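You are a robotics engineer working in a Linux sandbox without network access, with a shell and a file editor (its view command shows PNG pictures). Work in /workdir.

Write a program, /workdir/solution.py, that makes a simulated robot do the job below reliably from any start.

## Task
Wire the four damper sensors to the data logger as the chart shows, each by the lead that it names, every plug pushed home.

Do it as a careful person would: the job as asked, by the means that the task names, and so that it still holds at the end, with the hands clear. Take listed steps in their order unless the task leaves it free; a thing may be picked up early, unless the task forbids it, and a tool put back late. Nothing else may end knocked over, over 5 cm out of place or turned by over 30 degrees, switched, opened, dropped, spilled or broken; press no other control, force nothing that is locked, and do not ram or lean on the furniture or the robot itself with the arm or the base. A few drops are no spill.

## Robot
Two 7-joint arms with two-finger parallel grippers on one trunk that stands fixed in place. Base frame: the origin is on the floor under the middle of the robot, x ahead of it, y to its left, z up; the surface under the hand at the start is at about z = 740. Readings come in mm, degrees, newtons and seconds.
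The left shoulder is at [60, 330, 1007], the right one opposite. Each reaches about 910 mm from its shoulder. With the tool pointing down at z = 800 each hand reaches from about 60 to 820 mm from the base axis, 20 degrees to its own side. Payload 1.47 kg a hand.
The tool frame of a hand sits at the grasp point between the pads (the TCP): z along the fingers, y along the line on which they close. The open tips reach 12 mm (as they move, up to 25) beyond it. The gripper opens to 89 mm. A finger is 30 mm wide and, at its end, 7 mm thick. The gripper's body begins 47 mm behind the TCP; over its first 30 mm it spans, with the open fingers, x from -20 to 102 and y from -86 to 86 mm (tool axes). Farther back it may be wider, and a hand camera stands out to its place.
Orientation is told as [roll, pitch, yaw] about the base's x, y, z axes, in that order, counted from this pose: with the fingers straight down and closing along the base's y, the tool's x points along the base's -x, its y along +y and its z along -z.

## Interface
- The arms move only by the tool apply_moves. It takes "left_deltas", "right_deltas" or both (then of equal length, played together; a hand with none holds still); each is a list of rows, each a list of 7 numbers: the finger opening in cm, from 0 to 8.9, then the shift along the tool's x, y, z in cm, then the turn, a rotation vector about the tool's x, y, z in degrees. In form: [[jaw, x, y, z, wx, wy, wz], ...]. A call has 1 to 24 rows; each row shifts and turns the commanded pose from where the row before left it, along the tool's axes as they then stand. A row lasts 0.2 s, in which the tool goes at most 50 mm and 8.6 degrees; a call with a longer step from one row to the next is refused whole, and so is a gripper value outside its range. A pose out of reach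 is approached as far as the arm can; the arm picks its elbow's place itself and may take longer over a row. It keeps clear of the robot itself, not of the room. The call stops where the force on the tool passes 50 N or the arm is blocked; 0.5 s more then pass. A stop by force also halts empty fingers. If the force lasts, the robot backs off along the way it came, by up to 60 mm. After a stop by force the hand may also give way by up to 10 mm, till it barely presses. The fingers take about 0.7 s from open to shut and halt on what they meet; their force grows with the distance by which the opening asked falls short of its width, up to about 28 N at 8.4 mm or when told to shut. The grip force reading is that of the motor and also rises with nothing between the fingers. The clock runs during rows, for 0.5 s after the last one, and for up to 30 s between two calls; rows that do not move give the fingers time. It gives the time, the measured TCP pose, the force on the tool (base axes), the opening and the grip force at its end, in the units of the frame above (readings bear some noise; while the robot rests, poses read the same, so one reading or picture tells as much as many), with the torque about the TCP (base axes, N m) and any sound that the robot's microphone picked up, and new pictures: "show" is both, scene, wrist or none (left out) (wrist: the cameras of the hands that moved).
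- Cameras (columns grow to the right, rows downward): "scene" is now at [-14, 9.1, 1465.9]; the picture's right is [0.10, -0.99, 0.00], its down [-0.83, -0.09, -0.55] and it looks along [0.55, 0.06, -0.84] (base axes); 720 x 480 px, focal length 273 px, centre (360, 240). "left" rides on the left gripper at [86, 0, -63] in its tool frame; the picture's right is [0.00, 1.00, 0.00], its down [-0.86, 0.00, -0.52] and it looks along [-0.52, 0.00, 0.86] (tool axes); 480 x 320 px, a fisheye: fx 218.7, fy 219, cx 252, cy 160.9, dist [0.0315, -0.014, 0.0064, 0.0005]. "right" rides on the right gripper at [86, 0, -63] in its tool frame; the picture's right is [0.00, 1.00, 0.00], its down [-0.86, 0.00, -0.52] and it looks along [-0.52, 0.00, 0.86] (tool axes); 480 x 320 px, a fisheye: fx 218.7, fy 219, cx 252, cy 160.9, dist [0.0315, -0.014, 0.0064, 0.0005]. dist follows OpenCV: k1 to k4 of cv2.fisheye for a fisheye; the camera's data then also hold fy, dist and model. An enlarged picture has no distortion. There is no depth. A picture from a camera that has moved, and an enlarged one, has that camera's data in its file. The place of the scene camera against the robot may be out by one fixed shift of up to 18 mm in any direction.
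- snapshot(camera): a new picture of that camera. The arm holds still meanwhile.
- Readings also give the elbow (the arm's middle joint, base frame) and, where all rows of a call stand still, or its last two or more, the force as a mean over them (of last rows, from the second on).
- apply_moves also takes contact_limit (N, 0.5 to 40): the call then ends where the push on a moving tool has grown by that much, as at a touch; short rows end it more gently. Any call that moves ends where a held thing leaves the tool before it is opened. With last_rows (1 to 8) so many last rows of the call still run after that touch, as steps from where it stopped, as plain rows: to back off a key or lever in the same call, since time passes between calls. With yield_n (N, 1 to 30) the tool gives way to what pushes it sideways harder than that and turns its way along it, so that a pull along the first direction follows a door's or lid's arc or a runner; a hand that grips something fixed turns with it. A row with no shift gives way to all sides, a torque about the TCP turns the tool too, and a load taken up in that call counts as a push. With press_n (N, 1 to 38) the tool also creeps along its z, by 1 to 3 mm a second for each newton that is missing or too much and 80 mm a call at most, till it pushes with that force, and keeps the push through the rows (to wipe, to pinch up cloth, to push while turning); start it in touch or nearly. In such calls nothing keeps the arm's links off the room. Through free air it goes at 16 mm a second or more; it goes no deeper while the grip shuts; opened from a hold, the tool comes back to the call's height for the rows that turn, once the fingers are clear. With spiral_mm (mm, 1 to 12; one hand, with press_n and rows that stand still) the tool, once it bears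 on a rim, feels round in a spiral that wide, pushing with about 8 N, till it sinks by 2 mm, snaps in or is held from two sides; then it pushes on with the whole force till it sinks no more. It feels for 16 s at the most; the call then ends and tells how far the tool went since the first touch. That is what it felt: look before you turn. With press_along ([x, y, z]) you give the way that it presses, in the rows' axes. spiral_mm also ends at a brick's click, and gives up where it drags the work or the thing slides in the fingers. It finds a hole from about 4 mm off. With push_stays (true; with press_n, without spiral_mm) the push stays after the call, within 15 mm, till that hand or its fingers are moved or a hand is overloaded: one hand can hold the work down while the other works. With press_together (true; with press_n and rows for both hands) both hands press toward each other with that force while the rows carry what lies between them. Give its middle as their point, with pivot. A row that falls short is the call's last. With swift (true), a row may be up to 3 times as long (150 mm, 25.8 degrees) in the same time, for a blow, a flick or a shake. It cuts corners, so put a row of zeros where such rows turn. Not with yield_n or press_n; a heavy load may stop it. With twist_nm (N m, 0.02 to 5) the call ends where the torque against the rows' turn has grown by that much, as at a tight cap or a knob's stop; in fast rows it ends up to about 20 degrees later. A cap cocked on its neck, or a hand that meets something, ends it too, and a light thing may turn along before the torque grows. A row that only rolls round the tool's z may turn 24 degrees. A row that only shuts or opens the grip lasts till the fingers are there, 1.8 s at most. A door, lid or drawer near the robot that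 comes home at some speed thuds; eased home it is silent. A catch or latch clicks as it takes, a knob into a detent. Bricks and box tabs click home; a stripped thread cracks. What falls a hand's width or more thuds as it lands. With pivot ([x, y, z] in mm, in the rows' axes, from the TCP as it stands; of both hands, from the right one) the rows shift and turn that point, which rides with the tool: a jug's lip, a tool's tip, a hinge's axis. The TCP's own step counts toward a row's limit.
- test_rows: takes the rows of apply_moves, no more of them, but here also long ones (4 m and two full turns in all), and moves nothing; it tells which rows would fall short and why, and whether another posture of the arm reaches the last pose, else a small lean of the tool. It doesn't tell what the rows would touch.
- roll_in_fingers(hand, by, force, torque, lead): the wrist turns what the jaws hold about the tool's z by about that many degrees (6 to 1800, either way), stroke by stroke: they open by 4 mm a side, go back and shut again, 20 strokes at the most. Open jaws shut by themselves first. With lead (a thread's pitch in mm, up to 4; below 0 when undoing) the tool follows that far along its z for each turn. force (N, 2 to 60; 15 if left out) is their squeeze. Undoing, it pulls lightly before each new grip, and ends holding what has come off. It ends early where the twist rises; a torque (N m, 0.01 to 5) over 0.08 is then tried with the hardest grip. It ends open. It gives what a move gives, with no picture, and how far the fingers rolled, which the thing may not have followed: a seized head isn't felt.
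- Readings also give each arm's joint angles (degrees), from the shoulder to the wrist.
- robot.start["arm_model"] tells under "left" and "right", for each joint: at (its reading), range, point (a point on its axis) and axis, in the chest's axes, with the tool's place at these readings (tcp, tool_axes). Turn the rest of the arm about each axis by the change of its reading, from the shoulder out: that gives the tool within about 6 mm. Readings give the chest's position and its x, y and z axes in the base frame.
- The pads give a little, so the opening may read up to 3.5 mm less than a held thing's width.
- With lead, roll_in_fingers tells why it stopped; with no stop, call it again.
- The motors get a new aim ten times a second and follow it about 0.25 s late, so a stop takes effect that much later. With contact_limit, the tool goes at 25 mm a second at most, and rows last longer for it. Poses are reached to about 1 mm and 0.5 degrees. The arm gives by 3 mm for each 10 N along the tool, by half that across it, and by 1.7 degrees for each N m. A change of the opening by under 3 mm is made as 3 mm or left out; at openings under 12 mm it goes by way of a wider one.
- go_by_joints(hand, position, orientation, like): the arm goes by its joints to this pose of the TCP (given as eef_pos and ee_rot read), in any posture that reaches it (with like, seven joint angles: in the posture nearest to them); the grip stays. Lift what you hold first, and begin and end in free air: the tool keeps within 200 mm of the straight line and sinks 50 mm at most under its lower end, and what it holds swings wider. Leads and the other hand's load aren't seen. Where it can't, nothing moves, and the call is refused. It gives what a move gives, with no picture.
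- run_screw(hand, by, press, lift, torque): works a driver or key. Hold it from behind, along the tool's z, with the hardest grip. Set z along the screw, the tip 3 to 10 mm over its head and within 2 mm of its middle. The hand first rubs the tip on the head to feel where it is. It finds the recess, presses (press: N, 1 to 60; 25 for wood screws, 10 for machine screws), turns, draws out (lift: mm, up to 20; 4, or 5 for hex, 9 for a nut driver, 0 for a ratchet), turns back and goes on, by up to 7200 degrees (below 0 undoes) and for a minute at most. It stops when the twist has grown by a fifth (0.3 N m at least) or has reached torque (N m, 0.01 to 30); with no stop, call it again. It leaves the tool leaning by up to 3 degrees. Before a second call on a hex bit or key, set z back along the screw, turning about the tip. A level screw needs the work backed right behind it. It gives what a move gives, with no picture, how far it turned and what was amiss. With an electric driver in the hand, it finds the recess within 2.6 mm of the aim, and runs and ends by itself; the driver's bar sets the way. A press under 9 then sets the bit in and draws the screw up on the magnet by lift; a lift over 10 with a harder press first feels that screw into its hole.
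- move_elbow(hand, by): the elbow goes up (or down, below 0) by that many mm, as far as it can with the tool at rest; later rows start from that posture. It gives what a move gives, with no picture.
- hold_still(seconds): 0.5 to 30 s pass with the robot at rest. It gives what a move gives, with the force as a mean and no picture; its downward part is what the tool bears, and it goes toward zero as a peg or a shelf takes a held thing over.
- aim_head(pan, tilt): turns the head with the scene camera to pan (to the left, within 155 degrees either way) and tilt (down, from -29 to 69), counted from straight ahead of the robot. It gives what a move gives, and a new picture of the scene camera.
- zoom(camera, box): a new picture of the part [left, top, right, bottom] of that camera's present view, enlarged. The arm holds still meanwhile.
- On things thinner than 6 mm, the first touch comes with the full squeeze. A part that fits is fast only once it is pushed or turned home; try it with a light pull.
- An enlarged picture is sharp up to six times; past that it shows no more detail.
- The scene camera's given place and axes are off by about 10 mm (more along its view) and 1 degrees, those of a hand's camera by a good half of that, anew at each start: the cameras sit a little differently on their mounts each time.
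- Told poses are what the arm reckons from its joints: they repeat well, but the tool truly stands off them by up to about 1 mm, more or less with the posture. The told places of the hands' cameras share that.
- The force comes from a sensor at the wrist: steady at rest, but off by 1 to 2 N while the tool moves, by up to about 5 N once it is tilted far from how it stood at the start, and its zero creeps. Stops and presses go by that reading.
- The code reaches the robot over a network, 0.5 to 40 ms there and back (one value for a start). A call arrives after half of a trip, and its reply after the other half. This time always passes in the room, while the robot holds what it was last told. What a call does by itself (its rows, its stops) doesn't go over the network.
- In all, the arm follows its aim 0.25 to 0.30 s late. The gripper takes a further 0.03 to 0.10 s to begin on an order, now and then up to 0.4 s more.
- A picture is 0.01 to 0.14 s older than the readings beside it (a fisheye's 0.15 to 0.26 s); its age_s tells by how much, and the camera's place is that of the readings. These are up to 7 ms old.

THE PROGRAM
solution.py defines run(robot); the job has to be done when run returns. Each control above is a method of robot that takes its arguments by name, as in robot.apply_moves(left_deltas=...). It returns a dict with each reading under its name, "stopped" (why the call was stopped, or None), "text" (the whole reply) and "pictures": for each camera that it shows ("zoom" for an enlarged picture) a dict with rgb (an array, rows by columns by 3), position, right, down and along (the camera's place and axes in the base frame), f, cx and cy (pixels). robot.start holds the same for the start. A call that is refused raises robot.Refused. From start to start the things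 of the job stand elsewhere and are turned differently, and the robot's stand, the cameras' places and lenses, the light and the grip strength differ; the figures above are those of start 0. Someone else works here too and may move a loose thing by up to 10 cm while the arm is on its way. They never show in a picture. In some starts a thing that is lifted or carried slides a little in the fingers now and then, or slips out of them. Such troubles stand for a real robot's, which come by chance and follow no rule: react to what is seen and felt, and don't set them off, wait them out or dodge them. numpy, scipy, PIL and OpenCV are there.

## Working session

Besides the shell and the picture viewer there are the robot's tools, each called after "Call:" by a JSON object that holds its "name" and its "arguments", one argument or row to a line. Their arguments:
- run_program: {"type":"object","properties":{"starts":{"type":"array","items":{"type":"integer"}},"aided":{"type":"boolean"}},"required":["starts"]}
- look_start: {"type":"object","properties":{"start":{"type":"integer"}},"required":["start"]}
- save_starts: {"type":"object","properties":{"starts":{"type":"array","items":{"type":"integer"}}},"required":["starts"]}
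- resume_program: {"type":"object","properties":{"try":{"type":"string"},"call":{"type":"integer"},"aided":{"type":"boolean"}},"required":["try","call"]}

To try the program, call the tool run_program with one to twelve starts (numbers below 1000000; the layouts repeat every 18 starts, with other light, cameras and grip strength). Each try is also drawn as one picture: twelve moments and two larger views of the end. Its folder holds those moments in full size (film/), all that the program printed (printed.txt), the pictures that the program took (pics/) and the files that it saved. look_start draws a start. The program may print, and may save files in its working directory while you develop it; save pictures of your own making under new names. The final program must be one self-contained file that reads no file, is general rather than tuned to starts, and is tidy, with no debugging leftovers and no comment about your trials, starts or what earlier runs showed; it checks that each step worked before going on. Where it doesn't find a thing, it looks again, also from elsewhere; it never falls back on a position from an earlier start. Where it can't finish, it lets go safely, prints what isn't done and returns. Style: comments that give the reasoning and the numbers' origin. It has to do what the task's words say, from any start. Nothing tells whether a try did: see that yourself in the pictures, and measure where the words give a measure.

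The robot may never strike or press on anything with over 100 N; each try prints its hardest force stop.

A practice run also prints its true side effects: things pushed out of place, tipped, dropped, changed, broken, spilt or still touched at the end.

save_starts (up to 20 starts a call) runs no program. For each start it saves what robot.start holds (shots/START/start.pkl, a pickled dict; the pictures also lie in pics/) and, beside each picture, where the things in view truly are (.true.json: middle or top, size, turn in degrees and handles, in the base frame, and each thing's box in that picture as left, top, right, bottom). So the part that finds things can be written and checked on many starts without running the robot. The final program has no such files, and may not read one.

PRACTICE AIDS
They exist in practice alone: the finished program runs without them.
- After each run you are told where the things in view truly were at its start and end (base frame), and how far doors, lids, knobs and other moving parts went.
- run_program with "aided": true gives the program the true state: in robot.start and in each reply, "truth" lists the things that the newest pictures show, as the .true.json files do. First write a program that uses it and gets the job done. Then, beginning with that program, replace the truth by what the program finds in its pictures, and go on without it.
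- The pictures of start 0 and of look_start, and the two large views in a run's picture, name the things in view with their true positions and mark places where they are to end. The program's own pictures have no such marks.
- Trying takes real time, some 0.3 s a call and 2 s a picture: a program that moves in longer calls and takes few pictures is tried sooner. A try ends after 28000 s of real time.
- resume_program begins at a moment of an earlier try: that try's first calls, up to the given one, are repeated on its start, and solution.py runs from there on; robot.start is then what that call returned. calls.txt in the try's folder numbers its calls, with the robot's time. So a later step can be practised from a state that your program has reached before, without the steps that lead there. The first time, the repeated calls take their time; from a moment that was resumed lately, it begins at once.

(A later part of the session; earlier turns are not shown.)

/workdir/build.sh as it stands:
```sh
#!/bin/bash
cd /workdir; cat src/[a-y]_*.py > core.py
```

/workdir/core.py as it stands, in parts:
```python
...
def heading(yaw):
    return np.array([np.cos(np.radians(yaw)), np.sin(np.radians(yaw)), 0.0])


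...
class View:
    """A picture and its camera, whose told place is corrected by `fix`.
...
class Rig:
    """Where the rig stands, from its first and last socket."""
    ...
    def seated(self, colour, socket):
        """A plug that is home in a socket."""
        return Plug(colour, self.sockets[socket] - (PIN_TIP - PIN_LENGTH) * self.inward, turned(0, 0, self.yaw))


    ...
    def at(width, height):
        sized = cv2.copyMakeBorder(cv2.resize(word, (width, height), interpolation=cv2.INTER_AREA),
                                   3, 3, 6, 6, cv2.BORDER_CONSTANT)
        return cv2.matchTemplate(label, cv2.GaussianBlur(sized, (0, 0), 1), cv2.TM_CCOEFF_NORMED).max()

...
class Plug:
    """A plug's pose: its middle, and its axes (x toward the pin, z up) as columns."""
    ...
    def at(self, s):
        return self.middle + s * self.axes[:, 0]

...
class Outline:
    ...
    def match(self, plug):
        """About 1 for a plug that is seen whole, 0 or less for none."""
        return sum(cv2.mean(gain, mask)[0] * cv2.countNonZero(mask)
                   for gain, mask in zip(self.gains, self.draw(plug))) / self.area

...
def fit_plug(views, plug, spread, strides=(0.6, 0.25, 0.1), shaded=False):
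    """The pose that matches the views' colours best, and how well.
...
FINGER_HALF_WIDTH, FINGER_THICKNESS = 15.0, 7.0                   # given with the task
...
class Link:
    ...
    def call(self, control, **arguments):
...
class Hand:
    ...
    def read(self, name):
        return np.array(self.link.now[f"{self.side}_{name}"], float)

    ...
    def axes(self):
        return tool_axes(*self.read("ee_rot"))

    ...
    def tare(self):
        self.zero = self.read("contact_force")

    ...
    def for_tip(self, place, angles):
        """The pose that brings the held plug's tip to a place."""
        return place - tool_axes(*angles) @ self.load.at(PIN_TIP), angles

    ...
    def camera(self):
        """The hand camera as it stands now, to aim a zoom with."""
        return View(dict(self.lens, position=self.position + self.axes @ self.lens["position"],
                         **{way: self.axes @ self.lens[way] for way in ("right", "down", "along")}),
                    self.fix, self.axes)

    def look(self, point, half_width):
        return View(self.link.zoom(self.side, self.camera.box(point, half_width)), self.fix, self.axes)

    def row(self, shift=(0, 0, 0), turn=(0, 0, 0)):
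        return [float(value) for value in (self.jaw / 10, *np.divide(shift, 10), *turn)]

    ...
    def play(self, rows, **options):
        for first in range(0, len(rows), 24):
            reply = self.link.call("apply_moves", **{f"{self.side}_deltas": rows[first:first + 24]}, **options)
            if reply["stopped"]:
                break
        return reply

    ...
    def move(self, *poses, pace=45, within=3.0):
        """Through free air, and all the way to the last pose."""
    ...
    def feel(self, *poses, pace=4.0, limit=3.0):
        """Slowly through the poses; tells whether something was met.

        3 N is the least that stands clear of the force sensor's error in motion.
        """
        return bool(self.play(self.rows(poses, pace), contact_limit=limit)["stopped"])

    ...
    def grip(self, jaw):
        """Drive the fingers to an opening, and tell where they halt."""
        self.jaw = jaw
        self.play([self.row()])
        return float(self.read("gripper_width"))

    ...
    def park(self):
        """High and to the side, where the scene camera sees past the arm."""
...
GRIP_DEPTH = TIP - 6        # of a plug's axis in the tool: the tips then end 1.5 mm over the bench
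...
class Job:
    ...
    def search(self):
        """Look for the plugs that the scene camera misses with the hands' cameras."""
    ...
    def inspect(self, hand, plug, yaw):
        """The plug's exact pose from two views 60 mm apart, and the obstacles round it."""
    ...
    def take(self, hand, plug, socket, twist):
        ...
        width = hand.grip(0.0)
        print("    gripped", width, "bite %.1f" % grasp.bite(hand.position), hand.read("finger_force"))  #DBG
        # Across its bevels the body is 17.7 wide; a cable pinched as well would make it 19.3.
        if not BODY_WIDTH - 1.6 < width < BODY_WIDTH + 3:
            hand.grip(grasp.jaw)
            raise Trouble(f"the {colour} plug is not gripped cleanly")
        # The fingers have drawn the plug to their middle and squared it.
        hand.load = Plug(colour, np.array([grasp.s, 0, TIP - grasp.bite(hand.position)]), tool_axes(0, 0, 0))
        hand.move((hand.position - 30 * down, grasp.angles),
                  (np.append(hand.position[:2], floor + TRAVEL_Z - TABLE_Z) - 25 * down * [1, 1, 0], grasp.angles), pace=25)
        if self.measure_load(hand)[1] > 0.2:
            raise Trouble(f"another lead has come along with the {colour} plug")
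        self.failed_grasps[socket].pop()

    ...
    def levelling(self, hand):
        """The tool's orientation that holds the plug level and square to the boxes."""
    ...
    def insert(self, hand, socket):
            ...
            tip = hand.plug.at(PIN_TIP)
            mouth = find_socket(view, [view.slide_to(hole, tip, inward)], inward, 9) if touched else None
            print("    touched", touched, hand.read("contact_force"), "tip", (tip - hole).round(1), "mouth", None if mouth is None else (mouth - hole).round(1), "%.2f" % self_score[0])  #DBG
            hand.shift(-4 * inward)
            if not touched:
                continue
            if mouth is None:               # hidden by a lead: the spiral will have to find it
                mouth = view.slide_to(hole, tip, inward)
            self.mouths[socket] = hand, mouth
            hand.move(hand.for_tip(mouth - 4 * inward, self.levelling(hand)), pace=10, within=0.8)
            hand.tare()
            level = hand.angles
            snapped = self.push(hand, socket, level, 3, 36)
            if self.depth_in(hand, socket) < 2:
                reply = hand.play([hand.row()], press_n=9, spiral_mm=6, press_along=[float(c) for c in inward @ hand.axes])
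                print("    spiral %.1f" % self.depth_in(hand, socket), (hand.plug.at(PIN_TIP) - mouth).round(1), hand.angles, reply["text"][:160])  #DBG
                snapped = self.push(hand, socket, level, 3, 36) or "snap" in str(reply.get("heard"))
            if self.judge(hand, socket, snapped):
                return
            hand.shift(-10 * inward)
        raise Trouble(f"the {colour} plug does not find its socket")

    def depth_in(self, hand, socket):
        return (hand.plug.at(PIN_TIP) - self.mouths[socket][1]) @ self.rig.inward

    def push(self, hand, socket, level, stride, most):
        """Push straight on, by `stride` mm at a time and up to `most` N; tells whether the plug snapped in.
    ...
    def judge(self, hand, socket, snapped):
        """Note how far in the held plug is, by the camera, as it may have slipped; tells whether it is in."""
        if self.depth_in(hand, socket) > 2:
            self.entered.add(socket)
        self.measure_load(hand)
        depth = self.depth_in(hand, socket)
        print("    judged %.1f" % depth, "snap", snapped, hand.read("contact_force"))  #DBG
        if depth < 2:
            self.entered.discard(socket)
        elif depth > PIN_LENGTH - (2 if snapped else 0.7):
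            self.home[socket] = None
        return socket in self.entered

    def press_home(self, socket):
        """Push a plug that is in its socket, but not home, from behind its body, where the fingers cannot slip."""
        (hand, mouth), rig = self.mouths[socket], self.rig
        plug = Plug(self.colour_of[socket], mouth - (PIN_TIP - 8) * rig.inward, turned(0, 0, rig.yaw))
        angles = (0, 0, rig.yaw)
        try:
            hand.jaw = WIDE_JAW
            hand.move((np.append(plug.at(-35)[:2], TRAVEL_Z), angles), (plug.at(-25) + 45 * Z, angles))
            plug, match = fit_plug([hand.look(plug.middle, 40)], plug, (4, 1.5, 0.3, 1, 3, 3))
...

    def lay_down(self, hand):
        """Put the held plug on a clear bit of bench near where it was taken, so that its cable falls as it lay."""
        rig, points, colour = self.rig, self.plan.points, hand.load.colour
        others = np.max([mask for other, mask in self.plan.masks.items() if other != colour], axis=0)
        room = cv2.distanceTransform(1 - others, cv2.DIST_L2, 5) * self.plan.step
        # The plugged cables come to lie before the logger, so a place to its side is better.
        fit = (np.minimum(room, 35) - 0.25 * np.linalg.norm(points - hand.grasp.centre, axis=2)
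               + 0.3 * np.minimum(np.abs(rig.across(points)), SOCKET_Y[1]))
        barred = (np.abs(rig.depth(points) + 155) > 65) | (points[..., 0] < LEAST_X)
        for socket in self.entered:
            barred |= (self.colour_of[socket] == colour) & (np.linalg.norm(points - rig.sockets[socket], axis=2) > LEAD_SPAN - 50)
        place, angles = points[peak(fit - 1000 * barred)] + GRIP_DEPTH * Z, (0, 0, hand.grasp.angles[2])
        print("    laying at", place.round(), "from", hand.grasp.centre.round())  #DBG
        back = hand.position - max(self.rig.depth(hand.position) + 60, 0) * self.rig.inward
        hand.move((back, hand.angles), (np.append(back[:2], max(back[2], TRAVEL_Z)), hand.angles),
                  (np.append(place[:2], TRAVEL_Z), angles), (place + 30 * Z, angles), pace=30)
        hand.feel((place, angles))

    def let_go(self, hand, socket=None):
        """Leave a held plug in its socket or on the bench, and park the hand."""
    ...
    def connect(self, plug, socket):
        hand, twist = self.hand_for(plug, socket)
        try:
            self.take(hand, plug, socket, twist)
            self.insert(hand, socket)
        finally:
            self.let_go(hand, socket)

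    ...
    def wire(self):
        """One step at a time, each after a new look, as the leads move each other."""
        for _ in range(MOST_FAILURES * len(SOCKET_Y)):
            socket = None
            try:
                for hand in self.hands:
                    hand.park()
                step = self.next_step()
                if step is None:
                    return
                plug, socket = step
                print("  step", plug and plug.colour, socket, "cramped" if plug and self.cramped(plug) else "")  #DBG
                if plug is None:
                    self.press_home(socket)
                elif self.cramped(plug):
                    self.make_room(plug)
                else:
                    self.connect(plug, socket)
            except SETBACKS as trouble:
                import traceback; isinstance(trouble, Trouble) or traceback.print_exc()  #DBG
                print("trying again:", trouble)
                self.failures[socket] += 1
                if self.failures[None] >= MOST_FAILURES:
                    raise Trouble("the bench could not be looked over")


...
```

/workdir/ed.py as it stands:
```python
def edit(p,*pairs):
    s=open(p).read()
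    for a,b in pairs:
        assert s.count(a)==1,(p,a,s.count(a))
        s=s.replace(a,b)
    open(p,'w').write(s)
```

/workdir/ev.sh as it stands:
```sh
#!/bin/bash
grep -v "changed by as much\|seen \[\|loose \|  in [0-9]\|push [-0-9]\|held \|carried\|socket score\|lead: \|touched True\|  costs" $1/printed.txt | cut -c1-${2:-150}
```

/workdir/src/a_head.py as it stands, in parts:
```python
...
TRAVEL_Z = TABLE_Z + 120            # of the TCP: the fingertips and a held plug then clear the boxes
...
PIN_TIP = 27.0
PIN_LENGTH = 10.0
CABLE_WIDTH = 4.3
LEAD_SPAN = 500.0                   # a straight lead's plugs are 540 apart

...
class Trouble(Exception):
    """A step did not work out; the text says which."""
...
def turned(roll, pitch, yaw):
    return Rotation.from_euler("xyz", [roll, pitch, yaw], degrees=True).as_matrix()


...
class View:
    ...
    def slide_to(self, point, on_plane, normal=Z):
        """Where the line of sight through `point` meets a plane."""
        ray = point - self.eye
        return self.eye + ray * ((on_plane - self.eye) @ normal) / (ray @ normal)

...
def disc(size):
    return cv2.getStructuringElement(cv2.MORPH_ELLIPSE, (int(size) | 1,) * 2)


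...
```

```bash
cd /workdir; ./ev.sh runs/019_start19 170 | head -150
```

```text
    left fix [-0.49 -4.43  1.28  0.37  0.01 -0.28]
    right fix [ 4.36 -1.75  9.65  0.16  0.18 -0.1 ]
    rig [558.5 -49.5 785. ] -0.0 660.7 scene fix [-17.1  -6.4  17.4  -0.    0.3   0.1]
  t 31.0 entered [] home []
  step blue 5 cramped
      stereo 1.04 blue [ 538.2 -188.5  743.3] d 20 yaw -87 pitch 1.6 err [ 1.2  2.5 -3.7] tilt 90
    slide 37 touch -0.4
      stereo 0.96 blue [ 502.6 -192.8  750.6] d 56 yaw -97 pitch -2.1 err [-2.4 -0.8  3.6] tilt 90
    slide 27 touch -0.4
      stereo 1.06 blue [ 484.  -192.2  742.9] d 74 yaw -102 pitch 2.0 err [ 1.   0.8 -4.1] tilt 90
  t 63.9 entered [] home []
  step yellow 3 
      stereo 1.04 yellow [ 445.5 -346.6  750.4] d 113 yaw -91 pitch -1.0 err [-0.5  2.4  3.4] tilt 90
    grasp s -7.0 jaw 26.0 sweep (0, 0) bite 8.8 in way 0 (plain 0) lack -45 [  0.  -0. -91.]
    gripped 15.4 bite 9.0 28.4
    judged 9.3 snap True [-0.2 -0.3  0. ]
  t 98.4 entered [3] home [3]
  step green 2 cramped
      stereo 1.01 green [525.8 150.  747.7] d 33 yaw 94 pitch -1.6 err [-1.2  1.   0.7] tilt 90
    slide 57 touch -0.3
      stereo 0.97 green [475.9 150.7 747.4] d 83 yaw 102 pitch -0.6 err [-1.1  0.7  0.4] tilt 90
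  t 121.9 entered [3] home [3]
  step red 4 
      stereo 1.06 red [403.5 179.8 749.7] d 155 yaw 89 pitch -2.1 err [ 0.5 -2.2  2.7] tilt 90
    grasp s -7.0 jaw 26.0 sweep (0, 0) bite 6.1 in way 0 (plain 0) lack -88 [ 0. -0. 89.]
    gripped 14.7 bite 6.3 28.4
    judged 9.2 snap True [-0.7  0.3  0. ]
      reposture left [ -18.8  -55.3   -3.7  144.9   -3.2   90.3 -155.9] [ 248.   418.9 1049.8]
  t 158.8 entered [3, 4] home [3, 4]
  step green 2 
      stereo 1.03 green [478.1 148.1 749.5] d 80 yaw 103 pitch -1.8 err [ 1.1 -1.9  2.5] tilt 90
    grasp s -7.0 jaw 26.0 sweep (0, 0) bite 2.3 in way 6 (plain 6) lack -9 [  0.  -0. 103.]
    gripped 15.4 bite 1.8 28.1
    judged 9.8 snap True [-0.7  0.1  0.2]
  t 192.8 entered [2, 3, 4] home [2, 3, 4]
  step yellow 0 
      stereo 1.06 yellow [472.4 238.9 750.7] d 86 yaw 63 pitch -1.0 err [-0.6 -2.1  3.7] tilt 90
    grasp s -7.0 jaw 26.0 sweep (0, 0) bite 9.0 in way 0 (plain 0) lack -20 [ 0. -0. 63.]
    gripped 15.4 bite 9.0 27.8
    judged 2.6 snap False [ 1.7  0.2 -0.8]
      reposture left [ -17.7  -54.9   -4.7  144.7   -3.6   90.1 -155.6] [ 249.5  420.1 1049.3]
  t 222.8 entered [0, 2, 3, 4] home [2, 3, 4]
  step None 0 
      sticking 1.02 yellow [531.3 277.  784.6] d 27 yaw 6 pitch -6.7 err [-4.7 -1.   4.6] tilt 101
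    boot 7.7 [0.4 0.7 0. ] [1.  0.9 0.5]
    pressed -2.6 match 0.02 snap False
      reposture left [  -6.4  -56.5  -11.   144.7   -8.9   91.2 -147.6] [ 248.4  418.7 1049. ]
trying again: the yellow plug does not go home
  t 240.7 entered [0, 2, 3, 4] home [2, 3, 4]
  step None 0 
      sticking 0.96 yellow [528.2 276.8 784.2] d 30 yaw 7 pitch -7.3 err [-7.8 -0.2  7.2] tilt 107
    boot 0.0 [0.7 0.3 0.3] [-0.1  0.2  0.2]
      reposture left [  -6.7  -55.9  -10.6  144.2   -8.7   91.2 -147.6] [ 250.3  418.7 1050.8]
trying again: the yellow plug is not gripped
  t 254.8 entered [0, 2, 3, 4] home [2, 3, 4]
  step None 0 
      sticking 0.96 yellow [528.5 277.  784.8] d 30 yaw 9 pitch -8.0 err [-7.5 -0.   7.8] tilt 107
    boot 0.0 [ 1.  -0.1  0.4] [0.4 0.5 0.1]
      reposture left [  -6.3  -56.9  -11.3  144.9   -9.2   91.1 -147.9] [ 247.9  419.9 1049. ]
trying again: the yellow plug is not gripped
  t 269.1 entered [0, 2, 3, 4] home [2, 3, 4]
  step None 0 
      sticking 1.00 yellow [529.3 276.9 784.6] d 29 yaw 7 pitch -8.6 err [-6.7 -0.1  7.6] tilt 107
    boot 0.0 [-0.7  0.4 -0.1] [0.  0.4 0. ]
      reposture left [  -6.3  -56.3  -10.5  144.6   -9.1   91.1 -147.3] [ 250.2  418.7 1050. ]
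trying again: the yellow plug is not gripped
  t 282.8 entered [0, 2, 3, 4] home [2, 3, 4]
  step None 0 
      sticking 0.92 yellow [527.1 277.  785.2] d 31 yaw 7 pitch -7.6 err [-8.9  0.   8.2] tilt 107
    boot 0.0 [-0.2  0.1 -0.2] [ 0.2  0.6 -0.1]
      reposture left [  -5.5  -56.1  -11.8  144.5   -9.4   91.1 -147.2] [ 250.3  420.3 1049.1]
trying again: the yellow plug is not gripped
  t 296.8 entered [0, 2, 3, 4] home [2, 3, 4]
  step None 0 
      sticking 0.99 yellow [530.2 276.8 783.9] d 28 yaw 8 pitch -10.0 err [-5.8 -0.2  6.9] tilt 107
    boot 0.0 [ 0.6 -0.2  0.3] [0.  0.5 0. ]
      reposture left [  -7.1  -56.5  -11.   144.9   -8.8   90.9 -148.3] [ 248.6  420.9 1048.4]
trying again: the yellow plug is not gripped
  t 310.9 entered [0, 2, 3, 4] home [2, 3, 4]
  step None 0 
      sticking 0.92 yellow [526.9 275.8 785.1] d 32 yaw 8 pitch -7.1 err [-9.1 -0.2  9.1] tilt 109
    boot 0.0 [ 0.3  0.4 -0.2] [-0.1  0.6  0.2]
      reposture left [  -7.3  -55.6  -10.5  144.2   -8.6   90.9 -148.8] [ 251.2  420.5 1050.8]
trying again: the yellow plug is not gripped
  t 325.1 entered [0, 2, 3, 4] home [2, 3, 4]
  step None 0 
      sticking 0.90 yellow [527.1 276.4 785.4] d 31 yaw 9 pitch -5.6 err [-8.9  0.4  9.4] tilt 109
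    boot 0.0 [ 0.1 -0.  -0.4] [0.  0.4 0.2]
      reposture left [  -6.9  -56.1  -10.7  144.4   -8.7   91.2 -148.1] [ 249.1  419.3 1050.2]
trying again: the yellow plug is not gripped
  t 340.1 entered [0, 2, 3, 4] home [2, 3, 4]
  step None 0 
      sticking 0.97 yellow [528.8 275.7 784.9] d 30 yaw 9 pitch -9.7 err [-7.2 -0.3  8.9] tilt 109
    boot 0.0 [ 0.5 -0.4  0.1] [ 0.2  0.4 -0.2]
      reposture left [  -6.1  -56.7  -11.6  144.8   -9.3   91.1 -147.6] [ 248.3  420.6 1048.4]
trying again: the yellow plug is not gripped
  t 354.1 entered [0, 2, 3, 4] home [2, 3, 4]
  step None 0 
      sticking 0.96 yellow [528.8 276.6 784.5] d 30 yaw 9 pitch -7.8 err [-7.2  0.6  8.5] tilt 109
    boot 0.0 [-0.2 -0.5 -0.7] [0.2 0.2 0.1]
      reposture left [  -6.9  -56.5  -10.8  144.8   -8.9   90.8 -148.4] [ 249.6  420.2 1049.8]
trying again: the yellow plug is not gripped
  t 368.3 entered [0, 2, 3, 4] home [2, 3, 4]
  step blue 1 
      stereo 1.03 blue [415.3 331.1 749.2] d 143 yaw 103 pitch -1.2 err [ 1.3 -1.9  2.2] tilt 90
    grasp s -7.0 jaw 26.0 sweep (0, 0) bite 6.1 in way 0 (plain 0) lack -72 [  0.  -0. 103.]
    gripped 14.7 bite 6.1 27.7
    judged 9.6 snap True [-2.9  0.8  1.5]
  t 402.2 entered [1, 2, 3, 4] home [1, 2, 3, 4]
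  step blue 5 
      stereo 1.00 blue [ 474.5 -193.7  749.9] d 84 yaw -52 pitch 0.2 err [-1.5  2.3  1.9] tilt 89
    grasp s -7.0 jaw 26.0 sweep (0, 0) bite 2.3 in way 6 (plain 6) lack -22 [  0.   0. -52.]
    gripped 15.4 bite 2.6 28.0
    judged 9.4 snap True [-0.3  0.5 -0.3]
  t 434.6 entered [1, 2, 3, 4, 5] home [1, 2, 3, 4, 5]
  step green 6 
      stereo 1.08 green [ 480.8 -370.4  748.9] d 78 yaw -87 pitch -1.0 err [-1.2  1.6  1.9] tilt 90
    grasp s -7.0 jaw 26.0 sweep (0, 0) bite 6.1 in way 0 (plain 0) lack -10 [  0.  -0. -87.]
    gripped 15.4 bite 6.6 27.7
    judged 9.7 snap True [-2.5  0.3  1.5]
      reposture right [ -10.   -55.7   -8.5  144.6   -7.3   90.8 -149.8] [ 249.9 -418.6 1050.1]
  t 468.9 entered [1, 2, 3, 4, 5, 6] home [1, 2, 3, 4, 5, 6]
  step red 7 
      stereo 1.11 red [ 399.3 -380.2  745.7] d 159 yaw -43 pitch -3.4 err [-0.7 -0.2 -1.3] tilt 90
    grasp s -7.0 jaw 26.0 sweep (0, 0) bite 6.1 in way 0 (plain 0) lack -104 [  0.  -0. -43.]
    gripped 14.7 bite 5.6 27.5
    judged 9.2 snap True [-2.7  0.2  1.5]
  t 499.8 entered [1, 2, 3, 4, 5, 6, 7] home [1, 2, 3, 4, 5, 6, 7]
not done: socket 1 from the left has no plug pushed home
```

```bash
cd /workdir && for d in runs/019_*; do echo "== $d $(grep -c reposture $d/printed.txt)"; grep "trying again\|looking again\|pulled\|pressing\|spiral\|slide \|STOP.*50\|Traceback" $d/printed.txt | cut -c1-130; done
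```

```text
== runs/019_start19 13
    slide 37 touch -0.4
    slide 27 touch -0.4
    slide 57 touch -0.3
trying again: the yellow plug does not go home
trying again: the yellow plug is not gripped
trying again: the yellow plug is not gripped
trying again: the yellow plug is not gripped
trying again: the yellow plug is not gripped
trying again: the yellow plug is not gripped
trying again: the yellow plug is not gripped
trying again: the yellow plug is not gripped
trying again: the yellow plug is not gripped
trying again: the yellow plug is not gripped
== runs/019_start21 2
    slide 58 touch -0.5
    slide 39 touch -0.4
    slide 40 touch -0.3
    spiral 7.2 [7.2 0.3 0.2] [1.  1.9 0.3] time_s: 319.9
== runs/019_start23 4
    slide 46 touch -0.9
== runs/019_start25 0
    slide 57 touch -0.7
== runs/019_start31 0
    slide 52 touch -0.5
    slide 45 touch -0.7
== runs/019_start33 2
    slide 34 touch -0.5
    slide 30 touch -0.6
    slide 56 touch -0.6
== runs/019_start34 2
    slide 41 touch -0.5
    slide 57 touch -0.9
== runs/019_start35 4
    slide 41 touch 0.2
== runs/019_start42 2
    slide 20 touch -0.7
    slide 44 touch -0.5
    slide 20 touch -0.8
    slide 46 touch -0.7
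    slide 58 touch -0.7
== runs/019_start45 5
    slide 20 touch -0.8
    slide 58 touch -0.8
    slide 32 touch -0.6
    slide 36 touch -0.6
    slide 29 touch -0.7
    slide 33 touch -0.7
trying again: the right hand was stopped: stopped in row 6 (right hand): the held thing left the tool; the commanded pose is now t
== runs/019_start46 2
    slide 50 touch -0.1
    slide 54 touch -0.7
    spiral 3.6 [ 3.6 -2.7  3. ] [-0.4  1.   1.3] time_s: 109.5
trying again: the blue plug is not gripped cleanly
```

```bash
cd /workdir && grep -n "step yellow 0" -A42 runs/019_start19/printed.txt | grep -v "  in [1-9]" | cut -c1-170 | head -60; echo ------; grep -n "spiral" -B14 -A14 runs/019_start46/printed.txt | cut -c1-170; echo -----;  grep -n "spiral" -B10 -A10 runs/019_start21/printed.txt | cut -c1-170; echo ----; grep -n "trying again" -B12 -A3 runs/019_start45/printed.txt | cut -c1-200
```

```text
159:  step yellow 0 
160-      seen [('y', 1.11)]
161-      seen [('y', 1.11)]
162-      stereo 1.06 yellow [472.4 238.9 750.7] d 86 yaw 63 pitch -1.0 err [-0.6 -2.1  3.7] tilt 90
163-    grasp s -7.0 jaw 26.0 sweep (0, 0) bite 9.0 in way 0 (plain 0) lack -20 [ 0. -0. 63.]
164-    gripped 15.4 bite 9.0 27.8
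165-      held 0.92 cov 0.00 [-10.   -0.6  19.4] (-2.3) yellow [474.5 241.7 840.2] d 84 yaw 64 pitch -0.6 err [ 1.5 -0.3  0.2] tilt 90
166-    carried [-0.3  0.3 -0.2] 15.4
167-      held 0.89 cov 0.00 [-10.3  -0.   19.6] (-1.2) yellow [534.2 280.7 776.7] d 24 yaw 0 pitch -0.8 err [ 1.2  0.7 -0.3] tilt 90
168-    touched True [-0.5  0.6  0. ] tip [ 2.8  0.5 -8. ] mouth [ 2.8  0.1 -0.8] 0.92
169-      push 0.5 [-7.7  0.1  3.7] [-0.2 -1.1] 0.7  
170-      push 0.8 [-13.   -1.2   4.5] [-0.2 -0.9] 0.5  
171-      held 0.93 cov 0.00 [-10.8  -0.1  19.7] (-3.8) yellow [536.9 280.1 783.6] d 22 yaw 1 pitch -3.1 err [ 0.9  0.1 -0.4] tilt 92
172-    judged 2.6 snap False [ 1.7  0.2 -0.8]
173-      reposture left [ -17.7  -54.9   -4.7  144.7   -3.6   90.1 -155.6] [ 249.5  420.1 1049.3]
177-      in 0: 0.86 [-11.2  -4.6   0.8]
178-      seen [('r', 0.95), ('g', 1.01), ('b', 0.89), ('b', -0.2), ('b', 0.93)]
179-      loose green [ 479.1 -370.8  746.7] d 79 yaw -81 pitch -0.3 err [-0.9  0.2 -0.3] tilt 90
180-      loose red [ 399.5 -380.1  747.9] d 159 yaw -44 pitch -0.5 err [-0.5 -0.1  0.9] tilt 90
181-      loose blue [413.  334.3 747.7] d 146 yaw 102 pitch -0.7 err [-1.   1.3  0.7] tilt 90
182-      loose blue [ 484.2 -199.7  747.3] d 74 yaw -69 pitch -0.3 err [-0.8  0.3 -0.7] tilt 90
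183-  t 222.8 entered [0, 2, 3, 4] home [2, 3, 4]
184-  step None 0 
185-      sticking 1.02 yellow [531.3 277.  784.6] d 27 yaw 6 pitch -6.7 err [-4.7 -1.   4.6] tilt 101
186-    boot 7.7 [0.4 0.7 0. ] [1.  0.9 0.5]
187-      push -2.7 [-6.1  0.7  0.5] [-0.7 -0.2] 0.9  
188-      push -2.5 [-6.8  0.8  0.3] [-1.3 -0.7] 0.5  
189-      push -2.2 [-11.2   1.1   0.3] [-1.5 -1.2] -0.2  
190-    pressed -2.6 match 0.02 snap False
191-      reposture left [  -6.4  -56.5  -11.   144.7   -8.9   91.2 -147.6] [ 248.4  418.7 1049. ]
192-trying again: the yellow plug does not go home
196-      in 0: 0.76 [-13.5  -6.8   0.3]
197-      seen [('r', 0.96), ('g', 1.0), ('b', 0.89), ('b', -0.18), ('b', 0.93)]
198-      loose green [ 478.9 -370.7  747.1] d 80 yaw -80 pitch -0.0 err [-1.1  0.3  0.1] tilt 90
199-      loose red [ 399.2 -380.   748.2] d 159 yaw -44 pitch -1.6 err [-0.8  0.   1.2] tilt 90
200-      loose blue [413.  334.4 747.7] d 145 yaw 102 pitch -0.7 err [-1.   1.4  0.7] tilt 90
201-      loose blue [ 484.2 -199.7  747.5] d 74 yaw -69 pitch -0.5 err [-0.8  0.3 -0.5] tilt 90
------
61-  step yellow 3 
62-      seen [('y', 1.11)]
63-      seen [('y', 1.12)]
64-      stereo 1.07 yellow [ 347.3 -171.3  748.8] d 112 yaw -84 pitch -2.5 err [0.3 0.7 0.8] tilt 90
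65-    grasp s -7.0 jaw 26.0 sweep (0, 0) bite 2.3 in way 7 (plain 7) lack -44 [  0.  -0. -84.]
66-    gripped 15.1 bite 2.6 28.5
67-      held 0.90 cov 0.00 [-7.8 -0.3 22.7] (-2.6) yellow [ 346.8 -172.6  837.4] d 112 yaw -84 pitch -1.0 err [-0.2 -0.6 -0.6] tilt 90
68-    carried [ 0.  -0.2  0. ] 15.1
69-      held 0.92 cov 0.00 [-5.  -0.8 20.6] (-1.7) yellow [432.  131.5 779.2] d 27 yaw -3 pitch -2.3 err [-1.  -0.5  2.2] tilt 90
70-    touched True [-0.3  0.2 -0.2] tip [ 0.  -1.7 -4.7] mouth [0.  0.2 0.4] 0.90
71-      push -0.2 [-4.8 -0.1  1.1] [ 0.1 -0.9] 0.3  
72-      push -0.0 [-8.5 -2.2  2. ] [ 0.6 -1.2] 0.4  
73-      push -0.0 [-13.4  -3.4   2.7] [ 0.8 -1.3] 0.4  
74-      STOP apply_moves stopped in row 1 (right hand): it sank and bears again, or is held from two sides; the commanded pose is now t
75:    spiral 3.6 [ 3.6 -2.7  3. ] [-0.4  1.   1.3] time_s: 109.5
76-left_eef_pos: [249.9, 418.9, 1050.7]
77-left_ee_rot: [0.0, 0.1, 45.2]
78-left_contact_force: [-0.2, 0.1, 0.1]
79-left_mean force: [-0.19, 0.31, 0.1]
80-left_f
81-      push 3.4 [-4.5  0.5  0.3] [-2.6  2.9] 0.1  
82-      push 3.4 [-8.8 -1.2  1.5] [-2.6  2.9] 0.3  
83-      push 3.9 [-12.   -1.8   1.9] [-2.5  2.9] 0.1  
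84-      push 4.6 [-16.7  -4.2   3.4] [-2.7  2.7] 0.4  
85-      push 5.0 [-17.9  -2.3  -0.2] [-2.7  2.7] 0.4  
86-      push 8.2 [-18.4  -2.2  -0.1] [-2.6  2.7] 0.0 snap 
87-      push 9.5 [-20.2  -1.3  -1.2] [-2.5  2.9] 0.2  
88-      push 9.5 [-25.5  -3.6   0.6] [-2.5  2.9] 0.3  
89-      held 0.90 cov 0.00 [-5.4  0.2 22.2] (-2.1) yellow [441.9 131.8 785.6] d 17 yaw 0 pitch 0.2 err [-1.1  0.8  0.6] tilt 90
-----
270-    grasp s -7.0 jaw 26.0 sweep (0, 0) bite 6.1 in way 0 (plain 0) lack -28 [ 0. -0. 50.]
271-    gripped 14.7 bite 5.8 27.8
272-      held 1.00 cov 0.00 [-7.  -0.5 19.9] (-2.2) yellow [423.1 236.4 840.4] d 88 yaw 51 pitch -1.6 err [ 1.1  0.4 -0.6] tilt 90
273-    carried [0.5 0.1 0.7] 15.0
274-      held 0.92 cov 0.00 [-6.5  0.3 19.8] (-1.9) yellow [483.6 281.7 775.7] d 27 yaw -0 pitch -1.1 err [ 0.6 -0.3 -0.3] tilt 90
275-    touched True [ 0.1 -0.2  0.4] tip [-0.5 -0.  -8.7] mouth [-0.5 -1.6 -0.9] 0.89
276-      push 1.1 [-3.2  0.1  1.2] [-0.1 -0.6] 0.3  
277-      push 1.1 [-7.7  0.   2.4] [-0.1 -0.6] 0.3  
278-      push 1.1 [-16.8   0.3   7.5] [-0.1 -0.7] 0.5  
279-      STOP apply_moves stopped in row 1 (left hand): it sank and bears again, or is held from two sides; the commanded pose is now th
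280:    spiral 7.2 [7.2 0.3 0.2] [1.  1.9 0.3] time_s: 319.9
281-left_eef_pos: [485.0, 279.3, 804.6]
282-left_ee_rot: [1.0, 1.9, 0.3]
283-left_contact_force: [-0.4, -0.1, 1.2]
284-left_mean force: [-6.25, 0.37, 3.55]
285-left_f
286-      push 7.2 [-6.5  1.1  1.8] [0.5 0.2] 0.4  
287-      push 8.9 [-9.   0.3  1.4] [0.4 0.6] 0.6 snap 
288-      push 9.5 [-12.8   1.1   3. ] [0.5 0.6] 0.2  
289-      push 9.5 [-17.2   0.5   2.8] [0.5 0.5] 0.7  
290-      push 9.5 [-22.3   0.2   3.6] [0.5 0.5] 0.7  
----
165-      loose blue [324.4 150.6 747.8] d 236 yaw 89 pitch -0.2 err [-0.6 -0.4  0.8] tilt 90
166-      loose blue [ 327.4 -388.   747.2] d 230 yaw -89 pitch 0.8 err [-1.6 -0.   0.2] tilt 90
167-      loose red [ 491.2 -502.1  747.7] d 65 yaw -53 pitch 0.5 err [-2.8  1.9  0.7] tilt 90
168-  t 215.6 entered [3, 4] home [3, 4]
169-      costs [('r', 7, 358), ('y', 0, 276), ('g', 2, 366), ('g', 6, 151), ('b', 1, 905), ('b', 5, 45)]
170-  step blue 5 
171-      seen [('b', 1.07)]
172-      seen [('b', 1.08)]
173-      stereo 1.08 blue [ 328.9 -386.5  745.1] d 228 yaw -89 pitch -3.0 err [-0.1  1.5 -1.9] tilt 90
174-    grasp s -7.0 jaw 26.0 sweep (0, 0) bite 6.1 in way 0 (plain 0) lack -161 [  0.  -0. -89.]
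175-    gripped 15.3 bite 5.7 28.0
176-      STOP apply_moves stopped in row 6 (right hand): the held thing left the tool; the commanded pose is now the measured one
177:trying again: the right hand was stopped: stopped in row 6 (right hand): the held thing left the tool; the commanded pose is now the measured one
178-      in 3: 1.03 [ 0.9 -0.6  0.2]
179-      in 4: 1.03 [ 0.4 -0.8  0.1]
180-      seen [('r', 0.86), ('y', 0.97), ('g', 0.97), ('g', 0.98), ('b', 0.88), ('b', 0.95)]
```

```bash
cd /workdir && cat > pushstats.py <<'E'
import re,sys,glob,numpy as np
F=[];L=[];S=[]
for d in sys.argv[1:]:
    seq=[]
    for l in open(d+'/printed.txt'):
        m=re.match(r'\s+push (\S+) \[(.*?)\] \[(.*?)\] (\S+)(.*)',l)
        if m: seq.append([float(m[1]),*map(float,m[2].split()),*map(float,m[3].split()),float(m[4]),'snap' in m[5]])
        elif seq:
            a=np.array(seq); seq=[]
            F.append(a[0]); 
            if a[:,7].any():
                k=int(np.argmax(a[:,7])); L.append(a[k]); S.append((-a[:k+1,1]).max())
F=np.array(F);L=np.array(L)
np.set_printoptions(precision=2,suppress=True)
print(len(F),'first: depth fx fy fz y z pitch');print(np.percentile(F[:,:7],[2,10,50,90,98],axis=0))
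print(len(L),'at snap');print(np.percentile(L[:,:7],[2,10,50,90,98],axis=0))
print('snap force',np.percentile(S,[0,10,50,90,98,100]))
E
python pushstats.py runs/016_* runs/019_*
```

```text
145 first: depth fx fy fz y z pitch
[[ 0.5  -6.58 -1.71  1.09 -0.5  -0.9  -4.32]
 [ 1.2  -5.   -1.3   1.74 -0.16 -0.16 -0.2 ]
 [ 1.8  -3.8   0.3   2.8   0.1   0.7   0.1 ]
 [ 2.4  -2.5   1.8   4.2   0.4   0.96  0.62]
 [ 2.82 -2.29  2.31  5.02  0.61  1.1   5.  ]]
139 at snap
[[  7.9  -20.    -2.22  -3.04  -0.42  -0.02  -4.42]
 [  8.28 -17.84  -1.02  -1.78  -0.22   0.28  -0.2 ]
 [  9.2  -13.1    0.    -0.1    0.1    0.7    0.1 ]
 [  9.6   -9.2    1.2    1.1    0.4    1.02   0.72]
 [  9.8   -8.75   2.62   1.6    0.6    1.32   5.54]]
snap force [ 8.7   9.3  13.8  20.3  22.02 25.7 ]
```

```bash
cd /workdir && python - <<'E'
from ed import edit
edit('src/f_job.py',
('''            self.mouths[socket] = hand, mouth
            hand.move(hand.for_tip(mouth - 4 * inward, self.levelling(hand)), pace=10, within=0.8)
            hand.tare()
            level = hand.angles
            snapped = self.push(hand, socket, level, 3, 36)
            if self.depth_in(hand, socket) < 2:
                reply = hand.play([hand.row()], press_n=9, spiral_mm=6, press_along=[float(c) for c in inward @ hand.axes])
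                print("    spiral %.1f" % self.depth_in(hand, socket), (hand.plug.at(PIN_TIP) - mouth).round(1), hand.angles, reply["text"][:160])  #DBG
                snapped = self.push(hand, socket, level, 3, 36) or "snap" in str(reply.get("heard"))
            if self.judge(hand, socket, snapped):
                return
''','''            self.mouths[socket] = hand, mouth
            # Measured at the end of a push, the bore lies 0.7 mm over the middle of the dark disc.
            hand.move(hand.for_tip(mouth + 0.7 * Z - 4 * inward, self.levelling(hand)), pace=10, within=0.8)
            hand.tare()
            level, snapped = hand.angles, False
            for again in range(3):
                if again and self.depth_in(hand, socket) < 2:       # the pin bears on the rim
                    reply = hand.play([hand.row()], press_n=9, spiral_mm=6, press_along=(inward @ hand.axes).tolist())
                    print("    spiral %.1f" % self.depth_in(hand, socket), (hand.plug.at(PIN_TIP) - mouth).round(1), hand.angles)  #DBG
                    snapped = "snap" in str(reply.get("heard"))
                snapped = self.push(hand, socket, level, 3, 36) or snapped
                if self.depth_in(hand, socket) > HOLDING_DEPTH:
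                    break
            if self.judge(hand, socket, snapped):
                return
'''),
('''        if self.depth_in(hand, socket) > 2:
            self.entered.add(socket)
''','''        if self.depth_in(hand, socket) > HOLDING_DEPTH:
            self.entered.add(socket)
'''),
('''        if depth < 2:
            self.entered.discard(socket)
        elif depth > PIN_LENGTH - (2 if snapped else 0.7):
            self.home[socket] = None
        return socket in self.entered
''','''        if depth < HOLDING_DEPTH:
            self.entered.discard(socket)
            return False
        self.entered.add(socket)
        if depth > PIN_LENGTH - (2 if snapped else 0.7):
            self.home[socket] = None
        return True
'''),
('''        hand.move((hand.position - 30 * down, grasp.angles),
''','''        if np.linalg.norm(plug.at(PIN_TIP) - self.rig.sockets[socket]) < PIN_LENGTH + 5:    # it sticks in the socket
            hand.move((hand.position - 25 * self.rig.inward, grasp.angles), pace=5)
        hand.move((hand.position - 30 * down, grasp.angles),
'''))
s=open('src/f_job.py').read()
a=s.index('    def press_home(self, socket):'); b=s.index('    def lay_down(self')
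s=s[:a]+'''    def press_home(self, hand, plug, socket):
        """Push a plug that is well in its socket from behind its body, where the fingers cannot slip."""
        angles = (0, 0, self.rig.yaw)
        place = plug.at(-16 - FINGER_HALF_WIDTH) + GRIP_DEPTH * Z       # the fingers then close on the boot
        hand.move((np.append(place[:2], TRAVEL_Z), angles), (place + 25 * Z, angles), within=1)
        hand.tare()
        hand.feel((place, angles), limit=6)
        width = hand.grip(0.0)
        print("    boot", width, (hand.position - place).round(1), hand.read("contact_force"))  #DBG
        if width < CABLE_WIDTH:
            raise Trouble(f"the {plug.colour} plug is not gripped")
        hand.plug = plug
        snapped = self.push(hand, socket, angles, 2, 42)
        plug, match = fit_plug([hand.look(plug.middle, 40)], hand.plug, (3, 1, 0.3, 1, 3, 3), shaded=True)
        depth = (plug.at(PIN_TIP) - self.mouths[socket][1]) @ self.rig.inward
        print("    pressed %.1f" % depth, "match %.2f" % match, "snap", snapped)  #DBG
        if depth < PIN_LENGTH - (2.5 if snapped else 1.2):
            raise Trouble(f"the {plug.colour} plug does not go home")
        self.home[socket] = None

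    def reseat(self, socket):
        """A plug is in its socket, but not home: press it, or take it out and begin anew if it hangs or sticks."""
        hand, mouth = self.mouths[socket]
        try:
            plug, _ = self.inspect(hand, self.rig.seated(self.colour_of[socket], socket), self.rig.yaw)
            straight = plug.axes[:, 0] @ self.rig.inward > np.cos(np.radians(8))
            if straight and self.failures[socket] % 3 < 2:
                # The socket tells the height more exactly than the two views do.
                plug.middle = hand.camera.slide_to(plug.middle, mouth)
                return self.press_home(hand, Plug(plug.colour, plug.middle, turned(0, 0, self.rig.yaw)), socket)
        finally:
            self.let_go(hand, socket)
        self.entered.discard(socket)
        self.connect(plug, socket)

'''+s[b:]
s=s.replace("                    self.press_home(socket)\n","                    self.reseat(socket)\n")
open('src/f_job.py','w').write(s)
edit('src/a_head.py',("CABLE_WIDTH = 4.3\n","HOLDING_DEPTH = 4.0                 # a pin that is in by less lets its plug droop when the fingers open\nCABLE_WIDTH = 4.3\n"))
E
./build.sh && python names.py core.py; cp core.py solution.py; grep -n "" runs/019_start19/calls.txt | sed -n '195,232p' | cut -c1-140
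```

```text
undefined set()
unknown attrs {'setter', 'LOOKS'}
unused ['run']
195:195 227.5 s zoom
196:196 228.8 s apply_moves
197:197 230.7 s apply_moves
198:198 232.1 s apply_moves
199:199 232.8 s apply_moves
200:200 233.6 s apply_moves
201:201 234.3 s apply_moves
202:202 235.5 s apply_moves
203:203 235.5 s zoom
204:204 236.7 s apply_moves
205:205 239.4 s apply_moves
206:206 240.7 s go_by_joints
207:207 240.7 s zoom
208:208 240.7 s zoom
209:209 245.4 s apply_moves
210:210 245.4 s zoom
211:211 246.7 s apply_moves
212:212 248.6 s apply_moves
213:213 249.6 s apply_moves
214:214 250.7 s apply_moves
215:215 253.5 s apply_moves
216:216 254.8 s go_by_joints
217:217 254.8 s zoom
218:218 254.8 s zoom
219:219 259.5 s apply_moves
220:220 259.5 s zoom
221:221 260.8 s apply_moves
222:222 262.8 s apply_moves
223:223 263.9 s apply_moves
224:224 265.1 s apply_moves
225:225 267.8 s apply_moves
226:226 269.1 s go_by_joints
227:227 269.1 s zoom
228:228 269.1 s zoom
229:229 273.7 s apply_moves
230:230 273.7 s zoom
231:231 274.9 s apply_moves
232:232 276.9 s apply_moves
```

```bash
cd /workdir && grep -n "" runs/019_start19/calls.txt | sed -n '186,196p' | cut -c1-60; cat > harness.py <<'E'
"""harness.py runs/X 'entered list' 'home list' [extra code]: solution.py = core + a run() that takes its state from a log"""
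import re,sys
d=sys.argv[1]; t=open(d+'/printed.txt').read()
num=lambda s:[float(v) for v in s.split()]
L=num(re.search(r'left fix \[(.*?)\]',t)[1]); R=num(re.search(r'right fix \[(.*?)\]',t)[1])
m=re.search(r'rig \[(.*?)\] (\S+) \S+ scene fix \[(.*?)\]',t)
src=open('core.py').read()
src+=f'''

def run(robot):
    job = Job(robot)
    job.hands[0].fix, job.hands[1].fix = np.array({L}), np.array({R})
    for hand in job.hands: hand.park()
    mid, left = np.array({num(m[1])}), heading({m[2]} + 90)
    job.rig = Rig(mid + 330 * left, mid - 330 * left)
    job.scene_fix = np.array({num(m[3])})
    job.scene = View(job.link.call("aim_head", pan=0, tilt=50)["pictures"]["scene"], job.scene_fix)
    job.colour_of = {{0: "yellow", 3: "yellow", 1: "blue", 5: "blue", 6: "green", 2: "green", 7: "red", 4: "red"}}
    job.entered = set({sys.argv[2]}); job.home = dict.fromkeys({sys.argv[3]})
    job.mouths = {{k: (job.hands[k > 3], job.rig.sockets[k] + 1.5 * X - 0.8 * Z) for k in job.entered}}
'''+(sys.argv[4] if len(sys.argv)>4 else '')+'''
    job.wire()
    print("home", sorted(job.home))
'''
open('solution.py','w').write(src)
E
python harness.py runs/019_start19 "[0,2,3,4]" "[2,3,4]" '
    full = job.push
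    def weak(hand, socket, level, stride, most):
        return full(hand, socket, level, stride, most) if most > 40 or socket == 0 else full(hand, socket, level, 1.5, 9.5)
    job.push = weak
'; tail -22 solution.py
```

```text
186:186 216.1 s apply_moves
187:187 217.0 s apply_moves
188:188 217.0 s zoom
189:189 218.3 s apply_moves
190:190 221.3 s apply_moves
191:191 222.8 s go_by_joints
192:192 222.8 s zoom
193:193 222.8 s zoom
194:194 227.5 s apply_moves
195:195 227.5 s zoom
196:196 228.8 s apply_moves
        print("all four leads are plugged in and pushed home")


def run(robot):
    job = Job(robot)
    job.hands[0].fix, job.hands[1].fix = np.array([-0.49, -4.43, 1.28, 0.37, 0.01, -0.28]), np.array([4.36, -1.75, 9.65, 0.16, 0.18, -0.1])
    for hand in job.hands: hand.park()
    mid, left = np.array([558.5, -49.5, 785.0]), heading(-0.0 + 90)
    job.rig = Rig(mid + 330 * left, mid - 330 * left)
    job.scene_fix = np.array([-17.1, -6.4, 17.4, -0.0, 0.3, 0.1])
    job.scene = View(job.link.call("aim_head", pan=0, tilt=50)["pictures"]["scene"], job.scene_fix)
    job.colour_of = {0: "yellow", 3: "yellow", 1: "blue", 5: "blue", 6: "green", 2: "green", 7: "red", 4: "red"}
    job.entered = set([0,2,3,4]); job.home = dict.fromkeys([2,3,4])
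    job.mouths = {k: (job.hands[k > 3], job.rig.sockets[k] + 1.5 * X - 0.8 * Z) for k in job.entered}

    full = job.push
    def weak(hand, socket, level, stride, most):
        return full(hand, socket, level, stride, most) if most > 40 or socket == 0 else full(hand, socket, level, 1.5, 9.5)
    job.push = weak

    job.wire()
    print("home", sorted(job.home))
```

Call:
{"name": "resume_program", "arguments": {
  "try": "runs/019_start19",
  "call": 191,
  "aided": true
}}

```text
start 19: the program ran to its end; ended at 464 s after 237 calls; force stops 0; side effects: none; picture: runs/020_start19/film.png
truly, at the start (base frame, mm): yellow lead middle [454.0, -79.0, 743.0]; yellow plug middle [469.0, 191.0, 748.0], turned -96.0 degrees; yellow plug middle [446.0, -349.0, 747.0], turned -21.0 degrees; blue lead middle [483.0, 70.0, 744.0]; blue plug middle [414.0, 331.0, 747.0], turned -50.0 degrees; blue plug middle [537.0, -191.0, 747.0], turned -98.0 degrees; green lead middle [503.0, -117.0, 743.0]; green plug middle [527.0, 150.0, 747.0], turned -97.0 degrees; green plug middle [484.0, -384.0, 747.0], turned -87.0 degrees; red lead middle [397.0, -87.0, 743.0]; red plug middle [403.0, 182.0, 747.0], turned -87.0 degrees; red plug middle [391.0, -357.0, 747.0], turned -92.0 degrees; wiring chart middle [832.0, -60.0, 923.0], turned -83.0 degrees
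truly, at the end (base frame, mm): yellow lead middle [423.0, 118.0, 759.0]; yellow plug middle [543.0, 280.0, 785.0], turned -90.0 degrees; yellow plug middle [543.0, -19.0, 785.0], turned -123.0 degrees; blue lead middle [422.0, 20.0, 759.0]; blue plug middle [538.0, 180.0, 783.0], turned -7.0 degrees; blue plug middle [543.0, -143.0, 784.0], turned -169.0 degrees; green lead middle [427.0, -117.0, 758.0]; green plug middle [543.0, 43.0, 785.0], turned 44.0 degrees; green plug middle [543.0, -280.0, 785.0], turned -98.0 degrees; red lead middle [421.0, -229.0, 760.0]; red plug middle [543.0, -81.0, 785.0], turned 16.0 degrees; red plug middle [543.0, -380.0, 785.0], turned -80.0 degrees
1] [0.  0.9] 0.1 snap 
      push 9.5 [-10.4  -0.3   0.7] [-0.2  0.7] 0.1  
      held 0.52 cov 0.00 [-7.7 -0.  19.9] (-1.8) green [ 542.7 -279.7  784.5] d 16 yaw -0 pitch -0.7 err [-0.3  0.3 -0.5] tilt 90
    judged 9.0 snap True [-1.1 -0.1  0.2]
      reposture right [ -10.   -55.6   -9.1  144.5   -7.4   90.6 -150.4] [ 250.2 -420.7 1050.4]
      in 0: 0.99 [-0.2 -0.3  0.1]
      in 2: 1.04 [-0.5 -0.6  0.3]
      in 3: 1.04 [-0.3 -0.2  0.1]
      in 4: 1.04 [-0.3 -0.3  0.2]
      in 1: 0.88 [-7.5 -0.9  0.4]
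      in 5: 1.03 [-1.2 -0.   0.3]
      in 6: 0.98 [-0.4  0.2 -0. ]
      seen [('r', 0.97)]
      loose red [ 398.2 -380.1  747.6] d 160 yaw -43 pitch -0.7 err [-1.8 -0.1  0.6] tilt 90
  t 431.0 entered [0, 1, 2, 3, 4, 5, 6] home [0, 1, 2, 3, 4, 5, 6]
      costs [('r', 7, 32)]
  step red 7 
      seen [('r', 1.09)]
      seen [('r', 1.12)]
      stereo 1.07 red [ 398.7 -379.7  748.3] d 160 yaw -43 pitch -2.1 err [-1.3  0.3  1.3] tilt 90
    grasp s -7.0 jaw 26.0 sweep (0, 0) bite 6.1 in way 0 (plain 0) lack -103 [  0.  -0. -43.]
    gripped 15.4 bite 6.3 28.0
      held 1.05 cov 0.00 [-7.2 -0.8 19. ] (-1.2) red [ 399.1 -380.9  841.7] d 159 yaw -43 pitch -0.7 err [ 0.1  0.1 -0.3] tilt 90
    carried [0.  0.2 0. ] 14.7
      held 0.49 cov 0.00 [-7.6 -0.1 19.3] (-2.3) red [ 533.9 -378.8  776.9] d 25 yaw 0 pitch -0.8 err [ 0.9 -0.8 -0.1] tilt 90
    touched True [-0.7  0.3  0. ] tip [ 2.4  0.8 -7.7] mouth [ 2.4 -0.8 -0.8] 0.89
      push 1.5 [-1.8  0.4  1.1] [0.3 0.9] 0.0  
      push 2.7 [-2.7  0.3  1.2] [0.3 1. ] 0.1  
      push 3.2 [-4.2  0.1  1.7] [0.4 0.7] 0.1  
      push 4.1 [-6.   0.2  0.5] [0.4 1. ] 0.2  
      push 4.8 [-7.   0.   0.8] [0.2 0.8] 0.2  
      push 5.3 [-8.6  0.2  1.8] [0.2 0.8] 0.2  
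      push 5.9 [-9.2  0.3  0.4] [0.2 1. ] -0.1  
      push 7.4 [-8.9 -0.1 -0.8] [0.4 0.9] 0.2  
      push 8.9 [-8.1  0.9 -1.5] [0.3 0.7] 0.0 snap 
      push 9.6 [-11.7   0.    1.7] [0.2 0.8] -0.1  
      held 0.52 cov 0.00 [-7.9 -0.2 19. ] (-1.5) red [ 543.8 -380.4  784.8] d 15 yaw 0 pitch -0.7 err [ 0.8 -0.4 -0.2] tilt 90
    judged 9.9 snap True [-3.7  0.   1.7]
      in 0: 0.99 [-0.  -0.3  0.1]
      in 2: 1.03 [-0.  -0.5  0.1]
      in 3: 1.05 [-0.  -0.3  0.3]
      in 4: 1.05 [-0.3 -0.3  0.2]
      in 1: 0.87 [-7.6 -0.8  0.3]
      in 5: 1.03 [-1.2  0.2  0.3]
      in 6: 0.99 [-0.5  0.2  0.1]
      in 7: 1.01 [-0.7  0.6  0.1]
      seen []
  t 464.0 entered [0, 1, 2, 3, 4, 5, 6, 7] home [0, 1, 2, 3, 4, 5, 6, 7]
home [0, 1, 2, 3, 4, 5, 6, 7]
```

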